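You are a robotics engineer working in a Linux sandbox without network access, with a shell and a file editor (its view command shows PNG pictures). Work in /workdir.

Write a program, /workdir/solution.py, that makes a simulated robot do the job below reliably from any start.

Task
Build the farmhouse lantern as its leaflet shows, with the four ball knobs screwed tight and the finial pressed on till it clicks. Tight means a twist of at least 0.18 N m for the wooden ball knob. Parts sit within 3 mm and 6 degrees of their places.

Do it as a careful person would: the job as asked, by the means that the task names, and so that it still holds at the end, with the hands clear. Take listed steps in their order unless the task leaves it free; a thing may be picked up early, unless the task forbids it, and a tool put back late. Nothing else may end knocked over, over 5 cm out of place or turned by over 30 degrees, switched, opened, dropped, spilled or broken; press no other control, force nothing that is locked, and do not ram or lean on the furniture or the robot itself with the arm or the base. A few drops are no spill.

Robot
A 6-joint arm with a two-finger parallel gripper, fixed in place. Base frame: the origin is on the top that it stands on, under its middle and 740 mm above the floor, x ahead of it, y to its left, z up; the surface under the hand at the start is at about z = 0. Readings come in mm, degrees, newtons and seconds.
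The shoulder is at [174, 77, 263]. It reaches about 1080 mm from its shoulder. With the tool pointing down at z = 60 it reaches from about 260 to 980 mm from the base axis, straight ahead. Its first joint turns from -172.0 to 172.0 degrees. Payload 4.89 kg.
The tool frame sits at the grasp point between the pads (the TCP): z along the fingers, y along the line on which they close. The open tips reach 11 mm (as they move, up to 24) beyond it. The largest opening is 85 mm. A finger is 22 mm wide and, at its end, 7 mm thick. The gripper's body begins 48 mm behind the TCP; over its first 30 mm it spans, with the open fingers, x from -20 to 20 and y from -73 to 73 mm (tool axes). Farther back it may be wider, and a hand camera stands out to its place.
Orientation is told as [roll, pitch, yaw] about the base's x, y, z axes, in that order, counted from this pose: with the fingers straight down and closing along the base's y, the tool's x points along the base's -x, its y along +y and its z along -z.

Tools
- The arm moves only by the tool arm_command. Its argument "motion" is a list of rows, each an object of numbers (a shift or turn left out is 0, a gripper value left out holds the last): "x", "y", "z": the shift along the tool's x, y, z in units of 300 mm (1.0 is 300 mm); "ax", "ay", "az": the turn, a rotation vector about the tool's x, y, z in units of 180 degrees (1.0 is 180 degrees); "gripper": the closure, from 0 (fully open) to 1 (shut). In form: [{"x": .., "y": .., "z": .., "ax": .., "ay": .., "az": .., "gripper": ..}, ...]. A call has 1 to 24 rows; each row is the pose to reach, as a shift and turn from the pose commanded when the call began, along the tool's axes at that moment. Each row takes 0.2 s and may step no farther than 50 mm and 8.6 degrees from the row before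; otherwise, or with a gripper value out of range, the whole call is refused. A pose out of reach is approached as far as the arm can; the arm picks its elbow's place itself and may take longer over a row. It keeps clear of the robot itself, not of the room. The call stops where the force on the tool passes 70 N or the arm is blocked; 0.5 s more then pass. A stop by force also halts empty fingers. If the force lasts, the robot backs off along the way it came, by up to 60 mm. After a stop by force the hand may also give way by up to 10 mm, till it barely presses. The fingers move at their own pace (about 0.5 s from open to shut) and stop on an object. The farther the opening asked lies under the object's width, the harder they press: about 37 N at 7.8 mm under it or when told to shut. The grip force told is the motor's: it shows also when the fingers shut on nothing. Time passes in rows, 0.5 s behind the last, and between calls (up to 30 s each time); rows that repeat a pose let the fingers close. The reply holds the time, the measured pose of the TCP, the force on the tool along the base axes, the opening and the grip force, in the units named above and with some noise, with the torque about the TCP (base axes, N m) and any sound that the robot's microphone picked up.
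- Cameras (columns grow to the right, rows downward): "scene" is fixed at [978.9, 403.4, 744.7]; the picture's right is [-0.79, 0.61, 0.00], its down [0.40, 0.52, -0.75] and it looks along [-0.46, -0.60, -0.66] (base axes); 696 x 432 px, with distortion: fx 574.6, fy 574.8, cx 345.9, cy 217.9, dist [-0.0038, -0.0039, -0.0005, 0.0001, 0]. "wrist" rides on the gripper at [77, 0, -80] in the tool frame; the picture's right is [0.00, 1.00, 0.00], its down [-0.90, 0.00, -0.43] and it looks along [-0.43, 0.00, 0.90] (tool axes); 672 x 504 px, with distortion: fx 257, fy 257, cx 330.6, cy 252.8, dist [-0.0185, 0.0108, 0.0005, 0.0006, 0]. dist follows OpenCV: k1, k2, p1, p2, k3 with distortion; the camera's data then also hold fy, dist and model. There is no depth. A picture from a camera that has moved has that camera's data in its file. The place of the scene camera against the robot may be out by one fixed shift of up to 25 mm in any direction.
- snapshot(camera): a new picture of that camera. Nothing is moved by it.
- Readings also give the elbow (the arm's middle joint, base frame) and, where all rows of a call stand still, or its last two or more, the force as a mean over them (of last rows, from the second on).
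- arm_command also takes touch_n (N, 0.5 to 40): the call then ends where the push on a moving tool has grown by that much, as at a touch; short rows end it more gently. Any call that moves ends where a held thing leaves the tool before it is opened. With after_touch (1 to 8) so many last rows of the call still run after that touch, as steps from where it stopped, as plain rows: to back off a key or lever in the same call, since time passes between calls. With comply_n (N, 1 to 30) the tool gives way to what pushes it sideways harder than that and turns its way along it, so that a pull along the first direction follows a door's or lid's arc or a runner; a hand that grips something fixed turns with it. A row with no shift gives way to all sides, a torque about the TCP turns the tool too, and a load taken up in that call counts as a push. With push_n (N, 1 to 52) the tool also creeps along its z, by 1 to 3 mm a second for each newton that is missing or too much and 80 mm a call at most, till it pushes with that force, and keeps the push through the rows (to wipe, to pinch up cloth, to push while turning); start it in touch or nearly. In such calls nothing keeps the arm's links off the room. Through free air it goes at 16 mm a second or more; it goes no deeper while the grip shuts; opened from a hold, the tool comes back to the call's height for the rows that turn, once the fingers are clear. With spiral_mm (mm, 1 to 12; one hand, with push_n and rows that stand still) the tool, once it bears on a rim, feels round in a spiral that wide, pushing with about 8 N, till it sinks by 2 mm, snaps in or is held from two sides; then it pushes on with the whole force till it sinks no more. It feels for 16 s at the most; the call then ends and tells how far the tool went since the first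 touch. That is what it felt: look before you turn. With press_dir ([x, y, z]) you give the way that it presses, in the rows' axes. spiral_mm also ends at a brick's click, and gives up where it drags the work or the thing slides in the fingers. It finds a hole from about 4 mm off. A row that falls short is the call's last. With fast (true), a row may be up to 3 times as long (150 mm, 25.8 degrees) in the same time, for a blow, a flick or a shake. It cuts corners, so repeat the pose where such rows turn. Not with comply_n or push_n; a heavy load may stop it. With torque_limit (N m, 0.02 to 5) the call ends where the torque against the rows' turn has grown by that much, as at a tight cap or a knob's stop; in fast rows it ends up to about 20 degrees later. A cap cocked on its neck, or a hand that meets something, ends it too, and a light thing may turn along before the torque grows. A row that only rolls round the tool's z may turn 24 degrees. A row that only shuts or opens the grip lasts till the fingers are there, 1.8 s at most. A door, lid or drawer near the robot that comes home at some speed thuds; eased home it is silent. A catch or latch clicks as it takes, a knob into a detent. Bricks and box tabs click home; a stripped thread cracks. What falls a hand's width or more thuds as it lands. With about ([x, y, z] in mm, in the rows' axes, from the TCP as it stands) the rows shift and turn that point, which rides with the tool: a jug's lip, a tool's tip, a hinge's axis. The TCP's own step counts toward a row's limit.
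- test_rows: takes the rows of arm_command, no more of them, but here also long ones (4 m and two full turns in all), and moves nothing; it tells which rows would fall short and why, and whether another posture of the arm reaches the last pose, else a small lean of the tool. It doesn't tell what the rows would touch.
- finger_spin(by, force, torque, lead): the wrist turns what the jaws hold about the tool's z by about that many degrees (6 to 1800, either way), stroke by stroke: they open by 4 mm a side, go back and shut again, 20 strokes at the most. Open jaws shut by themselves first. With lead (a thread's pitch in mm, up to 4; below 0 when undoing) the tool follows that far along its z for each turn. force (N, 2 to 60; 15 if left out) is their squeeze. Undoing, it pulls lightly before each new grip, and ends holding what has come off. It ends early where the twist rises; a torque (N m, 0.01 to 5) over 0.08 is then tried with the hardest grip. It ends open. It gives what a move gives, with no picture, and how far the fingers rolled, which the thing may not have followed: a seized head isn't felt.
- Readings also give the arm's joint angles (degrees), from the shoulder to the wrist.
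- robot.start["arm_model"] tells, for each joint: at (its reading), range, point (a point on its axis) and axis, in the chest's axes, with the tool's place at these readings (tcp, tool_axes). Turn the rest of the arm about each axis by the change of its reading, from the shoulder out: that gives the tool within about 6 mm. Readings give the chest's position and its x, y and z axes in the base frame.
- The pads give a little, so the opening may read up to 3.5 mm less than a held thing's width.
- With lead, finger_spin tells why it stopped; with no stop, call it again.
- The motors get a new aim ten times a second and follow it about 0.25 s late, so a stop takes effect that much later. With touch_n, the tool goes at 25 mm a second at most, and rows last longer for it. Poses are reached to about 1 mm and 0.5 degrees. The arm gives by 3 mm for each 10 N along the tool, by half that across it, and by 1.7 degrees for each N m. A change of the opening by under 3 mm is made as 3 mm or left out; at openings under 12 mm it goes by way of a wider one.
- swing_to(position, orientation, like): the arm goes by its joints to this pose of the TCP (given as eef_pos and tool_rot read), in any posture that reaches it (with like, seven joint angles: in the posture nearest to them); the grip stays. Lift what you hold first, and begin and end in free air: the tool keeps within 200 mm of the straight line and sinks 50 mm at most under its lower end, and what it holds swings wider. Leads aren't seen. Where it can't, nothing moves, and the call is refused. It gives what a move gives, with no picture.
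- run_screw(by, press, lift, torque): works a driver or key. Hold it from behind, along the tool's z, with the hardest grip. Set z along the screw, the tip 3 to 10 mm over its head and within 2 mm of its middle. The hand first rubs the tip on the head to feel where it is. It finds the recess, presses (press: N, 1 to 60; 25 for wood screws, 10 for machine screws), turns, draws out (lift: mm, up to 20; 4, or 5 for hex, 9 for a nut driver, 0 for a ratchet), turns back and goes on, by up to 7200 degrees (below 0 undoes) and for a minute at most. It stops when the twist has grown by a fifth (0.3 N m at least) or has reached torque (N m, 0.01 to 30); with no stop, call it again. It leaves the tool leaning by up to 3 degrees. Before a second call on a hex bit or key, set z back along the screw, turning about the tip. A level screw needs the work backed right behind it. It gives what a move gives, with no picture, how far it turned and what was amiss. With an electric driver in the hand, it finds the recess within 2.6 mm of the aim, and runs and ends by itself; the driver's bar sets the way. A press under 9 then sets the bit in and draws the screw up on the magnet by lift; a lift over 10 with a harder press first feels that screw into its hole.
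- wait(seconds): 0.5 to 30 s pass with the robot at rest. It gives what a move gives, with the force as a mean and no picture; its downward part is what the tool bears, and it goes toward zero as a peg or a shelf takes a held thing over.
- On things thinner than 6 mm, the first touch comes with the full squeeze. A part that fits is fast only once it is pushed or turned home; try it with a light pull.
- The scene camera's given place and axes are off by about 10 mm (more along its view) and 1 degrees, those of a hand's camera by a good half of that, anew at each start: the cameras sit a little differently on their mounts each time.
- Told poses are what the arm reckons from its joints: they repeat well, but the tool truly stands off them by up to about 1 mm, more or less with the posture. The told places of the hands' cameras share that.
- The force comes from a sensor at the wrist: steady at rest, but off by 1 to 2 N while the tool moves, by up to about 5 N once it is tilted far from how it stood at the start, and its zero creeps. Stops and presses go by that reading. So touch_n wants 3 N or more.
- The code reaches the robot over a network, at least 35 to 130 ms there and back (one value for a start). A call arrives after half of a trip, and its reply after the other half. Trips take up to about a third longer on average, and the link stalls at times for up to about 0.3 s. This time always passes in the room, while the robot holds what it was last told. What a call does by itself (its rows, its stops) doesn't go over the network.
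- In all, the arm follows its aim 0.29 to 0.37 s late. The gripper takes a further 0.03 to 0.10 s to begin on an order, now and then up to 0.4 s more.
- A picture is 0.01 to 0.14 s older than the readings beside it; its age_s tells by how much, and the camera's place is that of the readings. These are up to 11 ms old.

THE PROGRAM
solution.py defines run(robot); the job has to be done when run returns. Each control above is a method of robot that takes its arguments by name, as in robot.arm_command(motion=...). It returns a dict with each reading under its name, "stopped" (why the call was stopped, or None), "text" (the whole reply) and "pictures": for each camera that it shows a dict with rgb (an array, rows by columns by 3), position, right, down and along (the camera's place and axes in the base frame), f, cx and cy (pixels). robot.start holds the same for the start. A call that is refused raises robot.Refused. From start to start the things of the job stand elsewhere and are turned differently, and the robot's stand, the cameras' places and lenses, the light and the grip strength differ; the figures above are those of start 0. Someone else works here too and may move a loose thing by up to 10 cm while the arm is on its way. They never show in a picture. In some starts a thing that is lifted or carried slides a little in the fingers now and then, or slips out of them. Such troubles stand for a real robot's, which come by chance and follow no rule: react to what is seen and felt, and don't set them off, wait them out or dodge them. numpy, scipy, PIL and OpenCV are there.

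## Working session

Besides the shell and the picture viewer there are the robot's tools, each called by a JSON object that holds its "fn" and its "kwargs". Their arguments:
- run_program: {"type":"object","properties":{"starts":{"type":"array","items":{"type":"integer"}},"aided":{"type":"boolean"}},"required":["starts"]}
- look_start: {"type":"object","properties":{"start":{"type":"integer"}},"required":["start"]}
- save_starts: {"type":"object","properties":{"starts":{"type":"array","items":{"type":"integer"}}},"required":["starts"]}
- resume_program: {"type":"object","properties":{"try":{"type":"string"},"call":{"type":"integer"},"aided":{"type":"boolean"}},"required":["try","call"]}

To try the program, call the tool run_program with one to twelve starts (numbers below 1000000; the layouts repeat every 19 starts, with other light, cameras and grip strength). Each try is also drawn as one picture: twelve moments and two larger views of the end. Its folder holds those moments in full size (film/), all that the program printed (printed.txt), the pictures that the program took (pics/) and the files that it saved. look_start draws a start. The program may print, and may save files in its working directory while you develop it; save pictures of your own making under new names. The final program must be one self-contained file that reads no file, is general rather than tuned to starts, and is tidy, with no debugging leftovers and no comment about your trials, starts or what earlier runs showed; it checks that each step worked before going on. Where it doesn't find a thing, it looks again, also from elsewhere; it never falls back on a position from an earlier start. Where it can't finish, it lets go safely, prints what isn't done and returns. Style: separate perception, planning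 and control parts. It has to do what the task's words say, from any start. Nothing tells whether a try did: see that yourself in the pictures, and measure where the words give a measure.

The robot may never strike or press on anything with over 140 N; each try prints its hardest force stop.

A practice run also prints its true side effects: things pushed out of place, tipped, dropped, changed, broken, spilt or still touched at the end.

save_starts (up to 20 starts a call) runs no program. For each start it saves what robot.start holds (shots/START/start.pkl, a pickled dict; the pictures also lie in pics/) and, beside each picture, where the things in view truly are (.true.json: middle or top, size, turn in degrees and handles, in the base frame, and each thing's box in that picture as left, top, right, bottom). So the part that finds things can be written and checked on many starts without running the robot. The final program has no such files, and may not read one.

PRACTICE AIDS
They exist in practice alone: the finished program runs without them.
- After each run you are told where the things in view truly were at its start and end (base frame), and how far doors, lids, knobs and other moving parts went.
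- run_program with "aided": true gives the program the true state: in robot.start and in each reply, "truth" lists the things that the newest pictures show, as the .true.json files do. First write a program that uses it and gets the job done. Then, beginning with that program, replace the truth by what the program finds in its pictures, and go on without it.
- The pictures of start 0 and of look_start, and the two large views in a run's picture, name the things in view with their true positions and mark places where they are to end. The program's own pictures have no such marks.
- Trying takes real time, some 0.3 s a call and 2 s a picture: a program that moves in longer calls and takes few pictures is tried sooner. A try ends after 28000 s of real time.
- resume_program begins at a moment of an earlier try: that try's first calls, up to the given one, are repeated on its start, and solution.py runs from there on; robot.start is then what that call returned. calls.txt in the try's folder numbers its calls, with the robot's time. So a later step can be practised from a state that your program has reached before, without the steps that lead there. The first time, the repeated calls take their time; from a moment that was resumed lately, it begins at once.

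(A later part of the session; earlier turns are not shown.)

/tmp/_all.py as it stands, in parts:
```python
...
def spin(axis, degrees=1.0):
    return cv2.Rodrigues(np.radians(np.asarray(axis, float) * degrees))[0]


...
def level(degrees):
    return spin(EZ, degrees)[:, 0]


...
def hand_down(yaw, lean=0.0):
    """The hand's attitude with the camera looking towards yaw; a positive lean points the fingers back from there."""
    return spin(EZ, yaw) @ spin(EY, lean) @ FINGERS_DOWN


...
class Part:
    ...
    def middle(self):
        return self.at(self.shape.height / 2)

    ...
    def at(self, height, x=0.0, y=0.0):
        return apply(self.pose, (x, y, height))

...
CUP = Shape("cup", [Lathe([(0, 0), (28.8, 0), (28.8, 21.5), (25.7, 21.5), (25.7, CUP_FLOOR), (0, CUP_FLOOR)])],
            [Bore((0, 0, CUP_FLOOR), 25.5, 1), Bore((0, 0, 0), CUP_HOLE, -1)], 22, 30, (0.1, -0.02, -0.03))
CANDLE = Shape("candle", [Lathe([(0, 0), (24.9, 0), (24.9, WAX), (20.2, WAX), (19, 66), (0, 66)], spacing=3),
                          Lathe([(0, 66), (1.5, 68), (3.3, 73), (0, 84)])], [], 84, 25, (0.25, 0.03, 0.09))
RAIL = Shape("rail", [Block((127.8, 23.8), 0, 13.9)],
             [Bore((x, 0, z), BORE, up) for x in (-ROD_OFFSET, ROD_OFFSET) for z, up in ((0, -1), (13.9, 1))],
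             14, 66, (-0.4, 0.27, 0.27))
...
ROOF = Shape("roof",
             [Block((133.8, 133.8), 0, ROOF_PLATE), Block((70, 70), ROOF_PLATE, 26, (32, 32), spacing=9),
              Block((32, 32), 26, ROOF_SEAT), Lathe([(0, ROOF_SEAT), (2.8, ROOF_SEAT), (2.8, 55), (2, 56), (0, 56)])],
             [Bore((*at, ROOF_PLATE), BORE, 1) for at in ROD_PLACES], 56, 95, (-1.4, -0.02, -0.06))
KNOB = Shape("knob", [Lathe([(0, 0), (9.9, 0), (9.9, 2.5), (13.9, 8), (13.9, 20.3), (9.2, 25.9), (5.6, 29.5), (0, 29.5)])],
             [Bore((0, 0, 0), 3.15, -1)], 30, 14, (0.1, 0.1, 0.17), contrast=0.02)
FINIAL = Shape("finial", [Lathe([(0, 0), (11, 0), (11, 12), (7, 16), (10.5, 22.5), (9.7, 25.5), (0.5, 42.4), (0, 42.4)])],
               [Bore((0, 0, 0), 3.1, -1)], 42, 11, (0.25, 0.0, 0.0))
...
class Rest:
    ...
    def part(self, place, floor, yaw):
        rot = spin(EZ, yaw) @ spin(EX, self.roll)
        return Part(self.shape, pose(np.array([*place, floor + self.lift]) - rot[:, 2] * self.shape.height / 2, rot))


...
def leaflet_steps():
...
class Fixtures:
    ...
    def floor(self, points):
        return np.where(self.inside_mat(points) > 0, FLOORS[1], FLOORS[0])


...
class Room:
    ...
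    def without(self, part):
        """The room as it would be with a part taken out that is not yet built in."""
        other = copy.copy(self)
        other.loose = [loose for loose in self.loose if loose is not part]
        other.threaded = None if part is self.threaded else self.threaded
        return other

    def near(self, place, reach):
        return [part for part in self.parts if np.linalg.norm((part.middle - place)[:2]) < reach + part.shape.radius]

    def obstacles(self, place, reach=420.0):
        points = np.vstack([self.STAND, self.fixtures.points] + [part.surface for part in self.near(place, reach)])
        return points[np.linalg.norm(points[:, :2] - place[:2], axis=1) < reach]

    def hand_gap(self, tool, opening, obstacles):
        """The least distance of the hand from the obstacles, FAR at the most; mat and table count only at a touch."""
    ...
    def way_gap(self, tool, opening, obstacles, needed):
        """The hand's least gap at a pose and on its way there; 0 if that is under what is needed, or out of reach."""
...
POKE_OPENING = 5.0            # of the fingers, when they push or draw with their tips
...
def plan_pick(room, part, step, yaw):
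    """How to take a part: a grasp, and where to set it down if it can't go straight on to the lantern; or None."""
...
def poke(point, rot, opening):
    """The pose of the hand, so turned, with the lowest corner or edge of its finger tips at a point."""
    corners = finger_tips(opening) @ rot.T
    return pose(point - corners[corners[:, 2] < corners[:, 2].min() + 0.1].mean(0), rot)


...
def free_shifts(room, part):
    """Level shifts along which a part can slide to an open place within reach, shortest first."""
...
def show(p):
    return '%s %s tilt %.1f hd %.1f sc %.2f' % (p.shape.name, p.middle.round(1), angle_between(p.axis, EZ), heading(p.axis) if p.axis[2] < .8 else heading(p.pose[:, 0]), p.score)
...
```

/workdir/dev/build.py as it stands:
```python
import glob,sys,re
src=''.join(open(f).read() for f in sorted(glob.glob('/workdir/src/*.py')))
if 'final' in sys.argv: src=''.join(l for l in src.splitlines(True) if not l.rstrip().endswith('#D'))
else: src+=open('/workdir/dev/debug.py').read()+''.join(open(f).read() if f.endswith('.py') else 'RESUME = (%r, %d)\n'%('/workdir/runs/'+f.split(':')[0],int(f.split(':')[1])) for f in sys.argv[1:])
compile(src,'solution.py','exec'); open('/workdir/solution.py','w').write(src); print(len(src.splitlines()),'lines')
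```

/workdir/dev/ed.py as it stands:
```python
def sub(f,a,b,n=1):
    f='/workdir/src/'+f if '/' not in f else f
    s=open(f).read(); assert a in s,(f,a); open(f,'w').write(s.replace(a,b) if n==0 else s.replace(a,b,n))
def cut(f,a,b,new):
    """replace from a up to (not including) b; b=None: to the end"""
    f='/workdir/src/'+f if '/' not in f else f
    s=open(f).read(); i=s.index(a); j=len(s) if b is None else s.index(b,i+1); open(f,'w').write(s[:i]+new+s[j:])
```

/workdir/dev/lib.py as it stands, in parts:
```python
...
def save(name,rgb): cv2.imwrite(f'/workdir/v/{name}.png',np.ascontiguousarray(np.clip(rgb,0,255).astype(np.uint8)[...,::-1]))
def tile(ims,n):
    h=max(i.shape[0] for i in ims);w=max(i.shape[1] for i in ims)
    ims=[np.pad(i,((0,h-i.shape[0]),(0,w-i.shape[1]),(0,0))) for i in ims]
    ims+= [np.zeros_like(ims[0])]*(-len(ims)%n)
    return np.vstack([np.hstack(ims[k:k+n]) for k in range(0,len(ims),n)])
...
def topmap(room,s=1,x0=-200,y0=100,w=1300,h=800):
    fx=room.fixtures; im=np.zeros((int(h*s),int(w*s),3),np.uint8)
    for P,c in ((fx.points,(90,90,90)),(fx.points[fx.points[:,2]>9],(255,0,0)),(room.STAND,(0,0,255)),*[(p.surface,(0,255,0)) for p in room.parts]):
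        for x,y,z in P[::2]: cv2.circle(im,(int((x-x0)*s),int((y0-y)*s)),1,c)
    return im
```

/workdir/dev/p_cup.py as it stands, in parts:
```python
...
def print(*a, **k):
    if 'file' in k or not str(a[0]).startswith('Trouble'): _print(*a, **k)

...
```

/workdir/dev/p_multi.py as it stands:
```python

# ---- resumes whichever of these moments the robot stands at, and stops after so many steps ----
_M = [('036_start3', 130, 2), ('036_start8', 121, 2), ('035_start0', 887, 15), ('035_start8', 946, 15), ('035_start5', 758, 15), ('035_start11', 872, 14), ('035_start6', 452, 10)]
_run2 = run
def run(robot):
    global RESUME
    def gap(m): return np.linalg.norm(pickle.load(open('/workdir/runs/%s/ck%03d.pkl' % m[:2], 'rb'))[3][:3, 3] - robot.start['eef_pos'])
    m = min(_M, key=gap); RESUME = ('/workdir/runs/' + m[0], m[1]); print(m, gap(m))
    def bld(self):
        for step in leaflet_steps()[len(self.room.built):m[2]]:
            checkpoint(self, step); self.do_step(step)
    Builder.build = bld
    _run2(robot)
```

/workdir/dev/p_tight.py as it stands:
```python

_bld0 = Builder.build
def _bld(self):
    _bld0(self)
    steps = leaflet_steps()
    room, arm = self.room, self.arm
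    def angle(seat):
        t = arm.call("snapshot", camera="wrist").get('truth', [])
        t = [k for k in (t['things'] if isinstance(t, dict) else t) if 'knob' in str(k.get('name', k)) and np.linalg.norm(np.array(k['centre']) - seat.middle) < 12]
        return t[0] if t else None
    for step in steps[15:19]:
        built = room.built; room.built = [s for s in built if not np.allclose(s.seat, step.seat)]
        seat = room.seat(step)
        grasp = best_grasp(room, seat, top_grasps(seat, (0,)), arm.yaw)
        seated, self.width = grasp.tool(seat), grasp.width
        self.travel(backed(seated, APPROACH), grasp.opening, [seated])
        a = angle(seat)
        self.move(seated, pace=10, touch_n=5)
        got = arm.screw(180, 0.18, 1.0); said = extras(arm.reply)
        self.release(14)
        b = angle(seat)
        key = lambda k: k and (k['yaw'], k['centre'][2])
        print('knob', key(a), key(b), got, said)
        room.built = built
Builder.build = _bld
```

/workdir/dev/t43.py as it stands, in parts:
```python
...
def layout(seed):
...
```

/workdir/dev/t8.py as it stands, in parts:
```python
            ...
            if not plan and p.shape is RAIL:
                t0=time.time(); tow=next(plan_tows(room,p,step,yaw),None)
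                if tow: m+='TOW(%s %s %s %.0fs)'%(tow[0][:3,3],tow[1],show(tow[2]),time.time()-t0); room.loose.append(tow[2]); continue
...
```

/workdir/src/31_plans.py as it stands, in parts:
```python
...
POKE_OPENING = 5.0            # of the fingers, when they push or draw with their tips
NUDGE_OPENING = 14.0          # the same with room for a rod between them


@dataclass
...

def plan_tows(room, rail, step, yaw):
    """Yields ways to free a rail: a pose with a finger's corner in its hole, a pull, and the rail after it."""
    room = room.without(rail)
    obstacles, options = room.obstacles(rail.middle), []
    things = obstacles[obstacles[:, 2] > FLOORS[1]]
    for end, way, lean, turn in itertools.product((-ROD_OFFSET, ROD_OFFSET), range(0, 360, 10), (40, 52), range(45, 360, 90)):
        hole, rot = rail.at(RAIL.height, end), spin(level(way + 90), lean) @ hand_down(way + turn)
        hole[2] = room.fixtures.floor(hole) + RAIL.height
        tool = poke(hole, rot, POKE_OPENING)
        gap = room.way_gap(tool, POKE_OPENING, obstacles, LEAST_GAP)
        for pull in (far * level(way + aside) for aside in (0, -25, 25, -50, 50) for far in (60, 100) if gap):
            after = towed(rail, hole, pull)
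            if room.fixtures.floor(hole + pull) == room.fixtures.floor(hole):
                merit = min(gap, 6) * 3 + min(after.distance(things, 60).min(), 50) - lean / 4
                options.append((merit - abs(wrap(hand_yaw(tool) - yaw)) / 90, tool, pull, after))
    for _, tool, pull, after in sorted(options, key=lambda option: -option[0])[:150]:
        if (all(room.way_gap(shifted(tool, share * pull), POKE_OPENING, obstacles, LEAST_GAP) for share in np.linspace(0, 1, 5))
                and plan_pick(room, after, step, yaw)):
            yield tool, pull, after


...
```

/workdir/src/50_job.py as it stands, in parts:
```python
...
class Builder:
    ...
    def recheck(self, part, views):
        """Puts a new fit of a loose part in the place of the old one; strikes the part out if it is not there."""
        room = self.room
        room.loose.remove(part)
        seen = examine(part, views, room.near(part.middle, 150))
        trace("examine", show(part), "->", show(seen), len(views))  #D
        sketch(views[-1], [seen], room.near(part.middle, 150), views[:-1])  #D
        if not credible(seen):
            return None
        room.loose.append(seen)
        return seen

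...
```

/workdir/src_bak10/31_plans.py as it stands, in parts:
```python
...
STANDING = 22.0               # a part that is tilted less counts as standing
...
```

```bash
cd /workdir && cat > dev/t69.py <<'EOF'
import sys
args=sys.argv[1:]
src43=open('/workdir/dev/t43.py').read().split("if __name__")[0]
exec(src43)
steps=leaflet_steps()
cases={65:(143,-106.5,13),100:(275.7,-81.9,12),110:(158.4,-113.4,13),123:(165.2,-115.5,13),128:(143,-116.5,11),147:(163.2,-98,13),1110:(662.8,-124,2)}
def case(i):
    x,y,n=cases[i]; room=layout(i%1000); room.built=steps[:n]
    p=min(room.loose,key=lambda q:np.linalg.norm(q.middle[:2]-(x,y)))
    if n>2: room.loose=[q for q in room.loose if q is p or q.shape in (ROOF,KNOB,FINIAL)]
    else: room.loose=[q for q in room.loose if q.shape not in (CUP,CANDLE)]
    return room,p,steps[n]
if __name__=='__main__' and args:
  ims=[]
  for i in map(int,args):
    room,p,step=case(i); t=time.time()
    print(i,show(p),'pick',bool(plan_pick(room,p,step,0)),'shifts',len(free_shifts(room.without(p),p)),[o.shape.name for o in room.near(p.middle,120)][:6])
    ims.append(topmap(room,.45))
  save('a',tile(ims,2))
EOF
export OMP_NUM_THREADS=1 OPENBLAS_NUM_THREADS=1; python dev/t69.py 65 100 110 123 147 1110
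```

```text
65 rail [ 143.  -106.5   16. ] tilt 0.0 hd -109.2 sc 0.80 pick False shifts 0 ['rail']
100 rail [275.7 -81.9  12. ] tilt 89.4 hd 89.1 sc 0.80 pick False shifts 0 ['base', 'rail', 'rail', 'rail', 'spindle', 'rail']
110 rail [ 158.4 -113.4   16. ] tilt 0.0 hd 88.9 sc 0.80 pick False shifts 1 ['rail']
123 rail [ 165.2 -115.5   16. ] tilt 0.0 hd 88.9 sc 0.80 pick False shifts 0 ['rail']
147 rail [163.2 -98.   16. ] tilt 0.0 hd 88.9 sc 0.80 pick False shifts 1 ['rail']
1110 rail [ 662.8 -124.    21. ] tilt 89.2 hd 166.7 sc 0.80 pick False shifts 0 ['base', 'rail', 'rail', 'rail', 'rail', 'knob']
```

View /workdir/v/a.png

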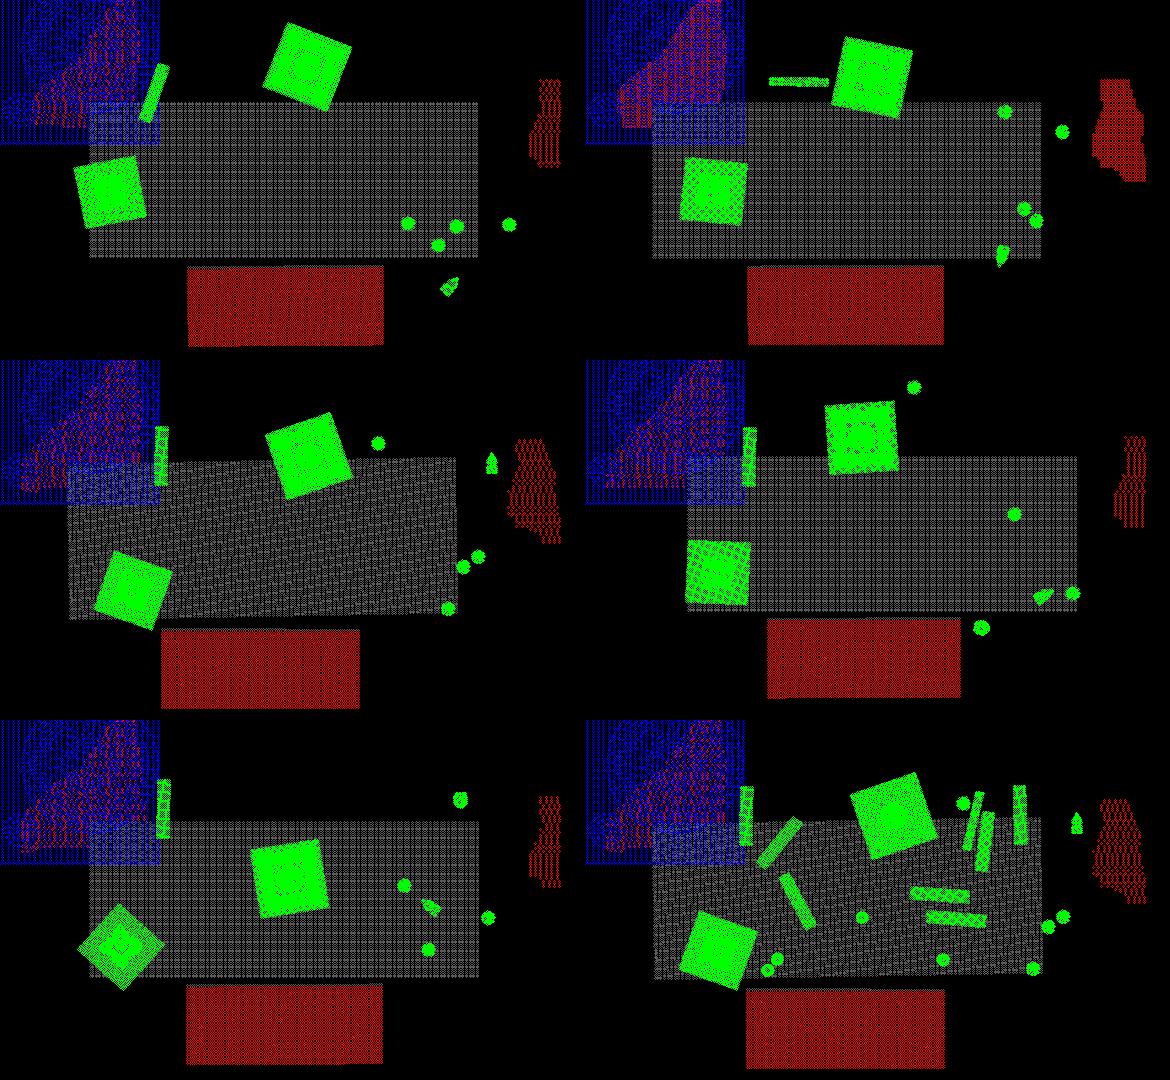

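```bash
cd /workdir && cat > dev/t70.py <<'EOF'
import sys
a=sys.argv[1:]; sys.argv=sys.argv[:1]
exec(open('/workdir/dev/t69.py').read())
for i in map(int,a):
    room,rail,step=case(i); room=room.without(rail); obstacles=room.obstacles(rail.middle)
    for lean in (28,40,52,60,68):
        n=m=0; ways=set()
        for end,way,turn in itertools.product((-50,50),range(0,360,10),range(45,360,90)):
            hole, rot = rail.at(RAIL.height, end), spin(level(way + 90), lean) @ hand_down(way + turn)
            hole[2] = room.fixtures.floor(hole) + RAIL.height
            tool = poke(hole, rot, POKE_OPENING)
            g=room.hand_gap(tool,POKE_OPENING,obstacles)>2.5; n+=g
            if g and room.way_gap(tool,POKE_OPENING,obstacles,2.5): m+=1; ways.add((end,way))
        print(i,lean,n,m,sorted(ways)[:12],flush=True)
EOF
export OMP_NUM_THREADS=1 OPENBLAS_NUM_THREADS=1; python dev/t70.py 65 110 > /tmp/a.txt & python dev/t70.py 123 147 > /tmp/b.txt; wait; cat /tmp/a.txt /tmp/b.txt
```

```text
65 28 0 0 []
65 40 0 0 []
65 52 0 0 []
65 60 0 0 []
65 68 0 0 []
110 28 0 0 []
110 40 0 0 []
110 52 0 0 []
110 60 0 0 []
110 68 0 0 []
123 28 0 0 []
123 40 0 0 []
123 52 0 0 []
123 60 6 6 [(50, 40), (50, 50), (50, 310), (50, 320)]
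123 68 14 4 [(-50, 340), (50, 50), (50, 60)]
147 28 0 0 []
147 40 0 0 []
147 52 0 0 []
147 60 0 0 []
147 68 6 3 [(50, 20), (50, 40), (50, 50)]
```

```bash
cd /workdir && cat > /tmp/e.py <<'EOF'
exec(open('dev/ed.py').read())
sub('31_plans.py', '''def plan_tows(room, rail, step, yaw):''', '''def plan_tows(room, rail, step, yaw, leans):''')
sub('31_plans.py', '''range(0, 360, 10), (40, 52), range(45, 360, 90))''', '''range(0, 360, 10), leans, range(45, 360, 90))''')
sub('31_plans.py', '''NUDGE_OPENING = 14.0          # the same with room for a rod between them
''', '''NUDGE_OPENING = 14.0          # the same with room for a rod between them
TOW_LEANS = ((40, 52), (60, 68))    # the flatter hand reaches under an overhang, but hooks less deep
''')
sub('50_job.py', '''        room = self.room
        tows = plan_tows(room, part, step, self.arm.yaw) if part.shape is RAIL and part.tilt < STANDING else ()
''', '''        room, has_hole = self.room, part.shape is RAIL and part.tilt < STANDING
        tows = (plan for leans in TOW_LEANS if has_hole for plan in plan_tows(room, part, step, self.arm.yaw, leans))
''')
EOF
python /tmp/e.py; sed -i 's/next(plan_tows(room,p,step,yaw),None)/next((q for l in TOW_LEANS for q in plan_tows(room,p,step,yaw,l)),None)/' dev/t8.py dev/t43.py; printf '\nTOW_LEANS = ((68,),)\n' > dev/p_flat.py; python dev/build.py dev/p_multi.py dev/p_flat.py
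```

```text
2422 lines
```

{"fn": "resume_program", "kwargs": {"try": "035_start11", "call": 872, "aided": true}}

```text
start 11: the program ran to its end; ended at 1425 s after 77 calls; force stops 0; side effects: none; picture: runs/046_start11/film.png
truly, at the start (base frame, mm): slate lantern base middle [380.0, -250.0, 98.0], turned -179.0 degrees; candle cup middle [453.0, -444.0, 20.0], turned 95.0 degrees; flameless candle middle [317.0, -421.0, 51.0], turned 137.0 degrees; lantern rail middle [268.0, -83.0, 12.0], turned 128.0 degrees; lantern rail middle [542.0, -177.0, 16.0], turned 24.0 degrees; lantern rail middle [173.0, -118.0, 15.0], turned -91.0 degrees; lantern rail middle [721.0, -139.0, 16.0], turned -107.0 degrees; white spindle middle [448.0, -359.0, 49.0], turned 165.0 degrees; white spindle middle [392.0, -402.0, 49.0], turned -76.0 degrees; white spindle middle [100.0, -515.0, 12.0], turned -1.0 degrees; white spindle middle [583.0, -412.0, 49.0], turned -179.0 degrees; lantern rail middle [196.0, -282.0, 16.0], turned -179.0 degrees; lantern rail middle [566.0, -276.0, 16.0], turned 177.0 degrees; lantern rail middle [197.0, -463.0, 16.0], turned -178.0 degrees; lantern rail middle [567.0, -333.0, 16.0], turned 176.0 degrees; lantern roof middle [43.0, -330.0, 37.0], turned -178.0 degrees
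truly, at the end (base frame, mm): slate lantern base middle [380.0, -250.0, 98.0], turned -179.0 degrees; candle cup middle [381.0, -251.0, 42.0], turned 111.0 degrees; flameless candle middle [381.0, -251.0, 85.0], turned 64.0 degrees; lantern rail middle [330.0, -251.0, 146.0], turned 91.0 degrees; lantern rail middle [380.0, -201.0, 38.0], turned 1.0 degrees; lantern rail middle [381.0, -301.0, 160.0], turned -179.0 degrees; lantern rail middle [430.0, -250.0, 52.0], turned -89.0 degrees; white spindle middle [330.0, -301.0, 99.0], turned 156.0 degrees; white spindle middle [430.0, -200.0, 99.0], turned -75.0 degrees; white spindle middle [430.0, -300.0, 99.0], turned -18.0 degrees; white spindle middle [330.0, -201.0, 99.0], turned 140.0 degrees; lantern rail middle [381.0, -301.0, 38.0], turned -179.0 degrees; lantern rail middle [431.0, -250.0, 146.0], turned 91.0 degrees; lantern rail middle [331.0, -252.0, 52.0], turned -89.0 degrees; lantern rail middle [380.0, -201.0, 160.0], turned -179.0 degrees; lantern roof middle [43.0, -330.0, 37.0], turned -178.0 degrees
('035_start11', 872, 14) 0.4718929719043089
The lantern is built.
```

```bash
cd /workdir && grep -n "tow\|TROUBLE\|examine\|plan" runs/046_start11/log.txt | cut -c1-220 | head -14; cp -r src src_bak12; python dev/build.py dev/p_tight.py
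```

```text
4:[878] examine rail [ 173.5 -119.1   14.1] tilt 7.2 hd 88.9 sc 0.84 -> rail [ 172.8 -119.    14.1] tilt 7.0 hd 88.8 sc 0.79 2
5:[878] tow True rail [ 172.8 -119.    14.1] tilt 7.0 hd 88.8 sc 0.79 [186.18 -55.62  36.79] [-0.6  -0.71 -0.37] [90.63 42.26  0.  ] rail [233.8 -65.6   7. ] tilt 0.0 hd 52.0 sc 0.00
7:[879] tow True rail [ 172.8 -119.    14.1] tilt 7.0 hd 88.8 sc 0.79 [190.99 -63.45  36.79] [-0.87 -0.32 -0.37] [93.97 34.2   0.  ] rail [235.5 -72.3   7. ] tilt 0.0 hd 49.5 sc 0.00
20:[900] examine rail [235.5 -72.3   7. ] tilt 0.0 hd 49.5 sc 0.79 -> rail [236.8 -75.7  11.5] tilt 5.2 hd 54.8 sc 0.83 4
24:[906] examine rail [236.8 -75.7  11.5] tilt 5.2 hd 54.8 sc 0.83 -> rail [236.5 -75.6  12.1] tilt 4.6 hd 54.8 sc 0.83 2
25:[906] plan rail [236.5 -75.6  12.1] tilt 4.6 hd 54.8 sc 0.83 merit -2 lean 52 rail [ 628.2 -263.6   16. ] tilt 0.0 hd 60.0 sc 0.00
41:[927] examine rail [ 628.2 -263.6   16. ] tilt 0.0 hd 60.0 sc 1.00 -> rail [ 628.1 -264.3   15.8] tilt 0.3 hd 60.6 sc 0.89 2
42:[927] plan rail [ 628.1 -264.3   15.8] tilt 0.3 hd 60.6 sc 0.89 merit 14 lean 0 None
2432 lines
```

{"fn": "run_program", "kwargs": {"starts": [5,11,14,17], "aided": true}}

```text
start 5: the program ran to its end; ended at 1672 s after 711 calls; force stops 0; side effects: none; picture: runs/047_start5/film.png
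truly, at the start (base frame, mm): slate lantern base middle [429.0, -255.0, 98.0], turned -180.0 degrees; candle cup middle [685.0, -431.0, 20.0], turned -88.0 degrees; flameless candle middle [406.0, -425.0, 51.0], turned 149.0 degrees; lantern rail middle [261.0, -116.0, 13.0], turned 18.0 degrees; lantern rail middle [592.0, -51.0, 7.0], turned -85.0 degrees; lantern rail middle [244.0, -227.0, 16.0], turned -179.0 degrees; lantern rail middle [711.0, -48.0, 7.0], turned 36.0 degrees; white spindle middle [290.0, -401.0, 49.0], turned 5.0 degrees; white spindle middle [527.0, -401.0, 49.0], turned 164.0 degrees; white spindle middle [225.0, -330.0, 49.0], turned -55.0 degrees; white spindle middle [588.0, -459.0, 49.0], turned 86.0 degrees; lantern rail middle [244.0, -284.0, 16.0], turned -180.0 degrees; lantern rail middle [614.0, -283.0, 16.0], turned 176.0 degrees; lantern rail middle [169.0, -388.0, 16.0], turned -87.0 degrees; lantern rail middle [614.0, -340.0, 16.0], turned 175.0 degrees; lantern roof middle [-13.0, -360.0, 36.0], turned 113.0 degrees
truly, at the end (base frame, mm): slate lantern base middle [428.0, -254.0, 98.0], turned -180.0 degrees; candle cup middle [428.0, -255.0, 42.0], turned -88.0 degrees; flameless candle middle [428.0, -255.0, 85.0], turned 120.0 degrees; lantern rail middle [429.0, -304.0, 160.0], turned 0.0 degrees; lantern rail middle [378.0, -255.0, 52.0], turned -90.0 degrees; lantern rail middle [428.0, -204.0, 160.0], turned -179.0 degrees; lantern rail middle [479.0, -254.0, 146.0], turned 90.0 degrees; white spindle middle [478.0, -204.0, 99.0], turned 5.0 degrees; white spindle middle [378.0, -205.0, 99.0], turned -54.0 degrees; white spindle middle [479.0, -304.0, 99.0], turned 86.0 degrees; lantern rail middle [379.0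, -255.0, 146.0], turned -89.0 degrees; lantern rail middle [428.0, -204.0, 38.0], turned -180.0 degrees; lantern rail middle [478.0, -255.0, 52.0], turned -89.0 degrees; lantern rail middle [429.0, -305.0, 38.0], turned 180.0 degrees; lantern roof middle [429.0, -254.0, 195.0], turned 90.0 degrees; wooden ball knob middle [478.0, -204.0, 190.0], turned 151.0 degrees
Trouble with part 5: the rail is not firmly on its seat.
Trouble with part 13: the rail was missed.
knob None None 0.18 ['fingers rolled: 0.0', 'strokes: 2']
knob None None 0.18 ['fingers rolled: 0.0', 'strokes: 2']
knob None None 0.18 ['fingers rolled: 0.0', 'strokes: 2']
knob None None 0.18 ['fingers rolled: 0.0', 'strokes: 2']
The lantern is built.

start 11: the program ran to its end; ended at 2123 s after 945 calls; force stops 0; side effects: none; picture: runs/047_start11/film.png
truly, at the start (base frame, mm): slate lantern base middle [380.0, -250.0, 98.0], turned -179.0 degrees; candle cup middle [453.0, -444.0, 20.0], turned 95.0 degrees; flameless candle middle [317.0, -421.0, 51.0], turned 137.0 degrees; lantern rail middle [268.0, -83.0, 12.0], turned 128.0 degrees; lantern rail middle [542.0, -177.0, 16.0], turned 24.0 degrees; lantern rail middle [173.0, -118.0, 15.0], turned -91.0 degrees; lantern rail middle [721.0, -139.0, 16.0], turned -107.0 degrees; white spindle middle [448.0, -359.0, 49.0], turned 165.0 degrees; white spindle middle [392.0, -402.0, 49.0], turned -76.0 degrees; white spindle middle [100.0, -515.0, 12.0], turned -1.0 degrees; white spindle middle [583.0, -412.0, 49.0], turned -179.0 degrees; lantern rail middle [196.0, -282.0, 16.0], turned -179.0 degrees; lantern rail middle [566.0, -276.0, 16.0], turned 177.0 degrees; lantern rail middle [197.0, -463.0, 16.0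], turned -178.0 degrees; lantern rail middle [567.0, -333.0, 16.0], turned 176.0 degrees; lantern roof middle [43.0, -330.0, 37.0], turned -178.0 degrees
truly, at the end (base frame, mm): slate lantern base middle [379.0, -250.0, 98.0], turned -178.0 degrees; candle cup middle [380.0, -250.0, 42.0], turned 111.0 degrees; flameless candle middle [380.0, -250.0, 85.0], turned 153.0 degrees; lantern rail middle [378.0, -200.0, 160.0], turned -178.0 degrees; lantern rail middle [330.0, -251.0, 52.0], turned 91.0 degrees; lantern rail middle [380.0, -300.0, 160.0], turned -179.0 degrees; lantern rail middle [429.0, -249.0, 52.0], turned -88.0 degrees; white spindle middle [428.0, -199.0, 99.0], turned 165.0 degrees; white spindle middle [328.0, -202.0, 99.0], turned -74.0 degrees; white spindle middle [430.0, -299.0, 99.0], turned -17.0 degrees; lantern rail middle [378.0, -200.0, 38.0], turned -179.0 degrees; lantern rail middle [380.0, -300.0, 38.0], turned -178.0 degrees; lantern rail middle [430.0, -248.0, 146.0], turned -89.0 degrees; lantern roof middle [380.0, -250.0, 195.0], turned -178.0 degrees; wooden ball knob middle [428.0, -198.0, 190.0], turned -129.0 degrees; wooden ball knob middle [431.0, -298.0, 190.0], turned 102.0 degrees
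Trouble with part 18: the arm was stopped: stopped in row 7: the force on the tool changed by as much as was asked; the commanded pose now lies on the row's line, as far along as the tool got.
Trouble with part 18: the arm was stopped: it was hindered.
Trouble with part 18: there is no room to set the knob down.
Trouble with part 18: there is no room to set the knob down.
Trouble with part 18: there is no room to set the knob down.
Trouble with part 18: there is no room to set the knob down.
Trouble with part 18: there is no room to set the knob down.
Trouble with part 18: there is no room to set the knob down.
Trouble with part 18: there is no room to set the knob down.
knob None None 0.18 ['fingers rolled: 0.0', 'strokes: 2']
knob None None 0.18 ['fingers rolled: 145.0', 'strokes: 4']
knob None None 0.18 ['fingers rolled: 0.0', 'strokes: 2']
knob None None 0.18 ['fingers rolled: 0.0', 'strokes: 2']
The lantern is built.

start 14: the program ran to its end; ended at 1979 s after 737 calls; force stops 0; side effects: none; picture: runs/047_start14/film.png
truly, at the start (base frame, mm): slate lantern base middle [367.0, -249.0, 98.0], turned 73.0 degrees; candle cup middle [452.0, -391.0, 20.0], turned -93.0 degrees; flameless candle middle [334.0, -410.0, 51.0], turned -180.0 degrees; lantern rail middle [218.0, -136.0, 16.0], turned -87.0 degrees; lantern rail middle [564.0, -170.0, 16.0], turned 178.0 degrees; lantern rail middle [194.0, -227.0, 16.0], turned -179.0 degrees; lantern rail middle [564.0, -227.0, 16.0], turned 177.0 degrees; white spindle middle [244.0, -457.0, 49.0], turned 22.0 degrees; white spindle middle [513.0, -463.0, 49.0], turned 69.0 degrees; white spindle middle [103.0, -269.0, 49.0], turned -179.0 degrees; white spindle middle [564.0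, -463.0, 49.0], turned 81.0 degrees; lantern rail middle [194.0, -284.0, 16.0], turned -180.0 degrees; lantern rail middle [564.0, -284.0, 16.0], turned 176.0 degrees; lantern rail middle [194.0, -341.0, 16.0], turned 179.0 degrees; lantern rail middle [562.0, -361.0, 16.0], turned -18.0 degrees; lantern roof middle [-46.0, -379.0, 37.0], turned 123.0 degrees
truly, at the end (base frame, mm): slate lantern base middle [366.0, -248.0, 98.0], turned 72.0 degrees; candle cup middle [366.0, -248.0, 42.0], turned -96.0 degrees; flameless candle middle [366.0, -248.0, 85.0], turned 177.0 degrees; lantern rail middle [414.0, -263.0, 160.0], turned -108.0 degrees; lantern rail middle [380.0, -200.0, 146.0], turned 163.0 degrees; lantern rail middle [318.0, -233.0, 160.0], turned -108.0 degrees; lantern rail middle [351.0, -296.0, 52.0], turned 162.0 degrees; white spindle middle [333.0, -185.0, 99.0], turned 19.0 degrees; white spindle middle [428.0, -216.0, 99.0], turned 178.0 degrees; white spindle middle [398.0, -310.0, 99.0], turned 79.0 degrees; lantern rail middle [318.0, -233.0, 38.0], turned -108.0 degrees; lantern rail middle [381.0, -200.0, 52.0], turned 162.0 degrees; lantern rail middle [413.0, -263.0, 38.0], turned -108.0 degrees; lantern rail middle [350.0, -296.0, 146.0], turned -18.0 degrees; lantern roof middle [366.0, -247.0, 195.0], turned 163.0 degrees; wooden ball knob middle [398.0, -310.0, 190.0], turned -79.0 degrees
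knob None None 0.18 ['fingers rolled: 11.0', 'strokes: 2']
knob None None 0.18 ['fingers rolled: 7.0', 'strokes: 2']
knob None None 0.18 ['fingers rolled: 0.0', 'strokes: 2']
knob None None 0.18 ['fingers rolled: 0.0', 'strokes: 2']
The lantern is built.

start 17: the program ran to its end; ended at 1691 s after 756 calls; force stops 0; side effects: none; picture: runs/047_start17/film.png
truly, at the start (base frame, mm): slate lantern base middle [484.0, -142.0, 97.0], turned 113.0 degrees; candle cup middle [502.0, -443.0, 20.0], turned -180.0 degrees; flameless candle middle [433.0, -320.0, 51.0], turned -91.0 degrees; lantern rail middle [294.0, -170.0, 16.0], turned -178.0 degrees; lantern rail middle [658.0, -2.0, 7.0], turned 39.0 degrees; lantern rail middle [294.0, -227.0, 16.0], turned -179.0 degrees; lantern rail middle [664.0, -226.0, 16.0], turned 177.0 degrees; white spindle middle [488.0, -282.0, 49.0], turned 141.0 degrees; white spindle middle [550.0, -301.0, 49.0], turned 46.0 degrees; white spindle middle [213.0, -458.0, 49.0], turned 8.0 degrees; white spindle middle [684.0, -442.0, 49.0], turned -89.0 degrees; lantern rail middle [294.0, -284.0, 16.0], turned -180.0 degrees; lantern rail middle [664.0, -283.0, 16.0], turned 176.0 degrees; lantern rail middle [305.0, -429.0, 16.0], turned 29.0 degrees; lantern rail middle [664.0, -340.0, 16.0], turned 175.0 degrees; lantern roof middle [69.0, -342.0, 37.0], turned -165.0 degrees
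truly, at the end (base frame, mm): slate lantern base middle [485.0, -137.0, 96.0], turned 111.0 degrees; candle cup middle [485.0, -140.0, 41.0], turned -173.0 degrees; flameless candle middle [485.0, -137.0, 84.0], turned -116.0 degrees; lantern rail middle [504.0, -180.0, 161.0], turned -159.0 degrees; lantern rail middle [531.0, -121.0, 50.0], turned 112.0 degrees; lantern rail middle [466.0, -95.0, 34.0], turned -159.0 degrees; white spindle middle [513.0, -73.0, 94.0], turned 147.0 degrees; white spindle middle [549.0, -165.0, 99.0], turned -82.0 degrees; lantern rail middle [504.0, -187.0, 39.0], turned -159.0 degrees; lantern rail middle [466.0, -88.0, 156.0], turned 21.0 degrees; lantern rail middle [531.0, -117.0, 143.0], turned 111.0 degrees; lantern roof middle [484.0, -132.0, 193.0], turned -159.0 degrees; wooden ball knob middle [457.0, -197.0, 192.0], turned -116.0 degrees; wooden ball knob middle [513.0, -68.0, 185.0], turned -61.0 degrees; wooden ball knob middle [420.0, -104.0, 187.0], turned -84.0 degrees; wooden ball knob middle [550.0, -161.0, 190.0], turned -124.0 degrees
Trouble with part 16: the knob is not firmly on its seat.
Trouble with part 20: the finial is no longer where it was.
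Trouble with part 20: the finial is no longer where it was.
knob None None 0.18 ['fingers rolled: 0.0', 'strokes: 2']
knob None None 0.18 ['fingers rolled: 0.0', 'strokes: 2']
knob None None 0.18 ['fingers rolled: 0.0', 'strokes: 2']
knob None None 0.18 ['fingers rolled: 0.0', 'strokes: 2']
The lantern is built.
```

```bash
cd /workdir && awk '/===== 17 knob/,/===== 18 knob/' runs/047_start11/log.txt | cut -c1-300 | head -75
```

```text
[612] ===== 17 knob [-50. -50. 166.] clock 1297.8
[614] rows 19 85.3 {} [ 761.1 -489.2  143.3] err [ 0.32  0.11 -0.7   0.22 -0.18  0.  ] F [0.3, -0.1, -0.3] op 85.1 None 
[617] rows 9 85.3 {} [ 760.4 -412.4  119.2] err [-0.38  0.69 -0.03 -0.06  0.07 -0.16] F [-0.8, -0.9, -1.2] op 85.1 None 
[620] rows 16 85.3 {} [ 729.8 -520.8  136. ] err [ 0.38 -0.13 -0.18 -0.16  0.1  -0.09] F [1.6, 0.4, 0.8] op 85.1 None 
[621] examine knob [ 760.8 -489.3   14.3] tilt 90.2 hd -84.9 sc 0.72 -> knob [ 760.8 -488.9   14.1] tilt 90.0 hd -83.9 sc 0.64 3
[621] plan knob [ 760.8 -488.9   14.1] tilt 90.0 hd -83.9 sc 0.64 merit 21 lean 0 knob [ 703.1 -287.3   22.9] tilt 90.0 hd -90.0 sc 0.00
[623] rows 12 46 {} [ 760.8 -489.6   99.4] err [-0.09  0.32  0.12 -0.12 -0.01  0.12] F [0.4, -0.9, -0.2] op 46.4 None 
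[624] pregrasp knob [ 760.8 -488.9   14.1] tilt 90.0 hd -83.9 sc 0.64 -> knob [ 760.4 -488.6   14. ] tilt 90.1 hd -83.9 sc 0.71
[625] rows 3 None {} [ 760.5 -489.5   64.5] err [-0.04  0.17  0.33 -0.16 -0.02  0.06] F [0.0, -0.4, 0.2] op 46.4 None 
[626] rows 5 None {'touch_n': 5} [ 760.6 -489.4   29.1] err [ 0.07  0.23 -0.07 -0.16 -0.02  0.06] F [0.7, -0.5, -0.1] op 46.4 None 
[627] rows 2 0 {} [ 760.6 -489.    29.1] err [ 0.05  0.57 -0.05  0.22  0.02  0.03] F [0.0, -0.7, 0.1] op 27.5 None 
[628] gripped 0.61 27.5 [-0.8   0.29 -0.14]
[629] rows 5 None {} [ 760.4 -489.3   54.7] err [-0.15  0.27  0.55  0.22  0.02  0.03] F [0.6, -1.1, -0.6] op 27.5 None 
[631] rows 12 None {} [ 702.8 -287.7   68.6] err [-0.32 -0.09  0.53  0.32  0.1   0.3 ] F [0.4, -0.4, 0.2] op 27.5 None 
[632] rows 7 None {'touch_n': 4} [ 702.5 -287.7   38.1] err [-0.62 -0.09  4.03  0.12 -0.   -0.1 ] F [1.4, -0.9, 1.7] op 27.5 stopped in row 7: the force on the tool changed by as much as was asked; the commanded pose now lies on the row's line, as far along as the tool got 
[632] down [-0.62 -0.09  0.03]
[633] rows 2 37.5 {} [ 702.5 -287.7   38. ] err [ 0.   0.  -0.1 -0.   0.  -0. ] F [1.2, -0.9, 1.1] op 37.6 None 
[634] rows 5 None {} [ 702.7 -287.7  108.3] err [ 0.2   0.12  0.2  -0.    0.   -0.  ] F [0.3, -0.3, -0.7] op 37.6 None 
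[636] rows 4 85.3 {} [ 703.4 -287.1  152.5] err [ 0.28  0.17 -0.07  0.1  -0.   -0.  ] F [0.9, -0.7, -0.7] op 85.1 None 
[639] rows 9 85.3 {} [ 757.  -233.3  127.7] err [-0.01  0.08 -0.1  -0.12  0.22 -0.13] F [-1.7, -0.7, -1.0] op 85.1 None 
[642] rows 8 85.3 {} [ 703.7 -211.3  127.4] err [ 0.58 -0.24 -0.4   0.    0.22 -0.04] F [-1.0, -0.6, -1.9] op 85.1 None 
[643] examine knob [ 703.1 -287.3   22.9] tilt 90.0 hd -90.0 sc 1.00 -> knob [ 701.2 -286.9   23. ] tilt 89.8 hd -89.8 sc 0.84 3
[643] plan knob [ 701.2 -286.9   23. ] tilt 89.8 hd -89.8 sc 0.84 merit 20 lean 35 knob [ 653.1 -288.1   24. ] tilt 0.0 hd -90.0 sc 0.00
[645] rows 13 46 {} [ 701.8 -337.4   92.4] err [ 0.43 -0.69 -0.5  -0.22 -0.25  0.09] F [2.0, 0.7, 0.9] op 46.1 None 
[646] pregrasp knob [ 701.2 -286.9   23. ] tilt 89.8 hd -89.8 sc 0.84 -> knob [ 701.3 -286.2   22.8] tilt 90.0 hd -90.6 sc 0.76
[647] rows 3 None {} [ 701.1 -315.7   64.4] err [ 0.08  0.36  0.53  0.13 -0.    0.01] F [2.7, 0.1, 0.2] op 46.1 None 
[648] rows 5 None {'touch_n': 5} [ 701.1 -295.3   34.6] err [-0.14  0.66 -0.63  0.13 -0.    0.01] F [2.0, 0.7, 0.5] op 46.1 None 
[649] rows 2 0 {} [ 701.2 -295.4   34.9] err [-0.    0.39 -0.17  0.07 -0.08 -0.05] F [2.1, 0.8, 0.7] op 27.5 None 
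[650] gripped 0.43 27.5 [-0.94  0.22  0.64]
[651] rows 5 None {} [ 701.5 -295.5   60.2] err [ 0.3   0.29  0.13  0.07 -0.08 -0.05] F [2.9, 0.6, 0.3] op 27.5 None 
[653] rows 19 None {} [ 652.5 -276.    63. ] err [-0.63 -0.02 -0.15 -0.08  0.17  0.25] F [-1.4, -1.0, -1.5] op 27.5 None 
[654] rows 7 None {'touch_n': 4} [ 654.1 -276.1   33. ] err [ 0.97 -0.12  3.85 -0.18  0.11  0.24] F [-1.4, -0.8, 0.3] op 27.5 stopped in row 7: the force on the tool changed by as much as was asked; the commanded pose now lies on the row's line, as far along as the tool got ['the forearm leant on so
[654] TROUBLE the arm was stopped: stopped in row 7: the force on the tool changed by as much as was asked; the commanded pose now lies on the row's line, as far along as the tool got
[656] rows 6 None {} [ 654.1 -243.6   85.2] err [ 0.09 -0.31 -0.69  0.1   0.06  0.02] F [-1.4, -0.6, -1.3] op 27.5 it was hindered ['the forearm leant on something, up to 5 N']
[656] TROUBLE the arm was stopped: it was hindered
[658] rows 6 None {} [ 653.5 -210.7  138.3] err [-0.52  0.13  0.16  0.    0.    0.  ] F [-1.2, -0.5, -1.8] op 27.5 None 
[660] rows 17 None {} [ 380.3 -249.5  367.4] err [-0.6   1.2  -0.25 -0.2   0.1   0.05] F [0.0, -0.6, -0.4] op 27.5 None 
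[663] rows 8 None {} [ 492.7 -362.6  315.9] err [-0.42  0.32 -0.18 -0.   -0.26 -0.04] F [0.4, 0.3, -0.6] op 27.5 None 
[666] rows 7 None {} [ 539.5 -250.6  317.1] err [-0.1   0.1   1.02 -0.15 -0.2  -0.01] F [-1.2, -0.8, -2.0] op 27.5 None 
[669] rows 7 None {} [ 493.4 -138.8  316.1] err [ 0.28 -0.32  0.02  0.15 -0.07 -0.14] F [-1.6, -1.3, -1.5] op 27.5 None 
[670] lantern base [ 380.9 -250.7   97.6] tilt 0.2 hd 1.1 sc 0.77 -> base [ 379.8 -249.6   97.3] tilt 0.3 hd 1.2 sc 0.72 4
[670] TROUBLE there is no room to set the knob down
[672] rows 7 None {} [ 380.5 -249.3  367.4] err [ 0.7   0.33  0.1  -0.28  0.23  0.04] F [1.0, -0.2, -0.1] op 27.5 None 
[675] rows 8 None {} [ 491.9 -362.1  315.3] err [-0.11 -0.25 -0.43  0.23  0.05 -0.04] F [0.7, 0.1, -0.7] op 27.5 None 
[678] rows 7 None {} [ 538.1 -249.2  316.3] err [-0.4   0.43  0.57 -0.07 -0.05  0.14] F [-1.0, -1.2, -1.0] op 27.5 None 
[681] rows 7 None {} [ 492.  -137.2  316.1] err [-0.01  0.21  0.37  0.11 -0.22 -0.18] F [-1.0, -1.4, -2.0] op 27.5 None 
[682] lantern base [ 379.8 -249.6   97.3] tilt 0.3 hd 1.2 sc 0.72 -> base [ 380.  -249.7   97.3] tilt 0.3 hd 1.2 sc 0.71 4
[682] TROUBLE there is no room to set the knob down
[684] rows 7 None {} [ 380.1 -250.2  367.5] err [ 0.15 -0.53  0.23  0.04  0.2   0.04] F [0.8, -0.9, 0.0] op 27.5 None 
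[687] rows 8 None {} [ 492.2 -361.2  315.4] err [ 0.03  0.69 -0.3  -0.22 -0.01 -0.18] F [0.6, -0.3, -0.8] op 27.5 None 
[690] rows 7 None {} [ 538.5 -249.9  316. ] err [-0.15 -0.23  0.3   0.03 -0.23 -0.03] F [-1.3, -0.9, -1.8] op 27.5 None 
[693] rows 6 None {} [ 492.5 -138.   315.9] err [ 0.33 -0.55  0.2   0.14  0.05  0.03] F [-1.6, -1.5, -1.8] op 27.5 None 
[694] lantern base [ 380.  -249.7   97.3] tilt 0.3 hd 1.2 sc 0.71 -> base [ 379.9 -249.9   97.2] tilt 0.3 hd 1.2 sc 0.69 4
[694] TROUBLE there is no room to set the knob down
[696] rows 7 None {} [ 380.2 -249.9  367.3] err [ 0.33 -0.02  0.14 -0.07  0.12  0.27] F [0.9, -0.2, -0.3] op 27.5 None 
[699] rows 8 None {} [ 379.3 -408.6  315.5] err [-0.57 -0.02 -0.1  -0.03 -0.06  0.23] F [2.5, 1.2, 0.3] op 27.5 None 
[702] rows 10 None {} [ 539.  -250.1  316.2] err [ 0.43 -0.22  0.6  -0.07  0.22 -0.06] F [-1.9, -1.6, -1.6] op 27.5 None 
[705] rows 6 None {} [ 492.3 -137.9  315.1] err [ 0.21 -0.24 -0.5   0.09 -0.32  0.04] F [-1.2, -1.9, -1.6] op 27.5 None 
[706] lantern base [ 379.9 -249.9   97.2] tilt 0.3 hd 1.2 sc 0.69 -> base [ 379.8 -249.8   97.2] tilt 0.3 hd 1.2 sc 0.70 4
[706] TROUBLE there is no room to set the knob down
[708] rows 7 None {} [ 379.7 -249.5  367.6] err [-0.15  0.31  0.36 -0.06  0.13  0.11] F [1.0, -0.4, -0.3] op 27.5 None 
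[711] rows 8 None {} [ 379.6 -408.2  315.9] err [-0.25  0.31  0.23  0.09 -0.21 -0.01] F [2.2, 0.9, 0.4] op 27.5 None 
[714] rows 10 None {} [ 538.4 -250.2  315.5] err [-0.15 -0.39 -0.17 -0.05  0.18 -0.27] F [-1.1, -1.0, -1.0] op 27.5 None 
[717] rows 6 None {} [ 492.2 -138.   315.5] err [ 0.13 -0.41 -0.17  0.21 -0.15 -0.19] F [-1.7, -1.3, -1.5] op 27.5 None 
[718] lantern base [ 379.8 -249.8   97.2] tilt 0.3 hd 1.2 sc 0.70 -> base [ 379.9 -249.7   97.3] tilt 0.3 hd 1.2 sc 0.71 4
[718] TROUBLE there is no room to set the knob down
[720] rows 7 None {} [ 380.3 -249.4  367.7] err [ 0.45  0.26  0.44  0.04  0.09 -0.07] F [0.3, -0.3, 0.2] op 27.5 None 
[723] rows 8 None {} [ 379.9 -408.7  315.8] err [ 0.05 -0.33  0.1  -0.06  0.37 -0.13] F [2.3, 0.0, 0.2] op 27.5 None 
[726] rows 10 None {} [ 538.9 -249.6  315.8] err [ 0.35  0.06  0.1  -0.15 -0.23  0.16] F [-1.1, -1.3, -1.7] op 27.5 None 
[729] rows 6 None {} [ 490.9 -137.5  315.7] err [-1.17 -0.06  0.    0.2  -0.1   0.16] F [-1.5, -1.6, -1.6] op 27.5 None 
[730] lantern base [ 379.9 -249.7   97.3] tilt 0.3 hd 1.2 sc 0.71 -> base [ 379.9 -249.6   97.3] tilt 0.3 hd 1.2 sc 0.72 4
[730] TROUBLE there is no room to set the knob down
[732] rows 7 None {} [ 380.4 -249.3  368.1] err [ 0.54  0.28  0.76 -0.1  -0.17 -0.11] F [0.8, -0.3, -0.5] op 27.5 None 
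[735] rows 8 None {} [ 380.  -407.8  315.8] err [0.14 0.48 0.03 0.03 0.23 0.14] F [2.4, 0.8, 0.5] op 27.5 None 
[738] rows 10 None {} [ 538.8 -250.2  315.7] err [ 0.24 -0.62 -0.07 -0.13 -0.06  0.07] F [-1.5, -0.7, -1.8] op 27.5 None 
```

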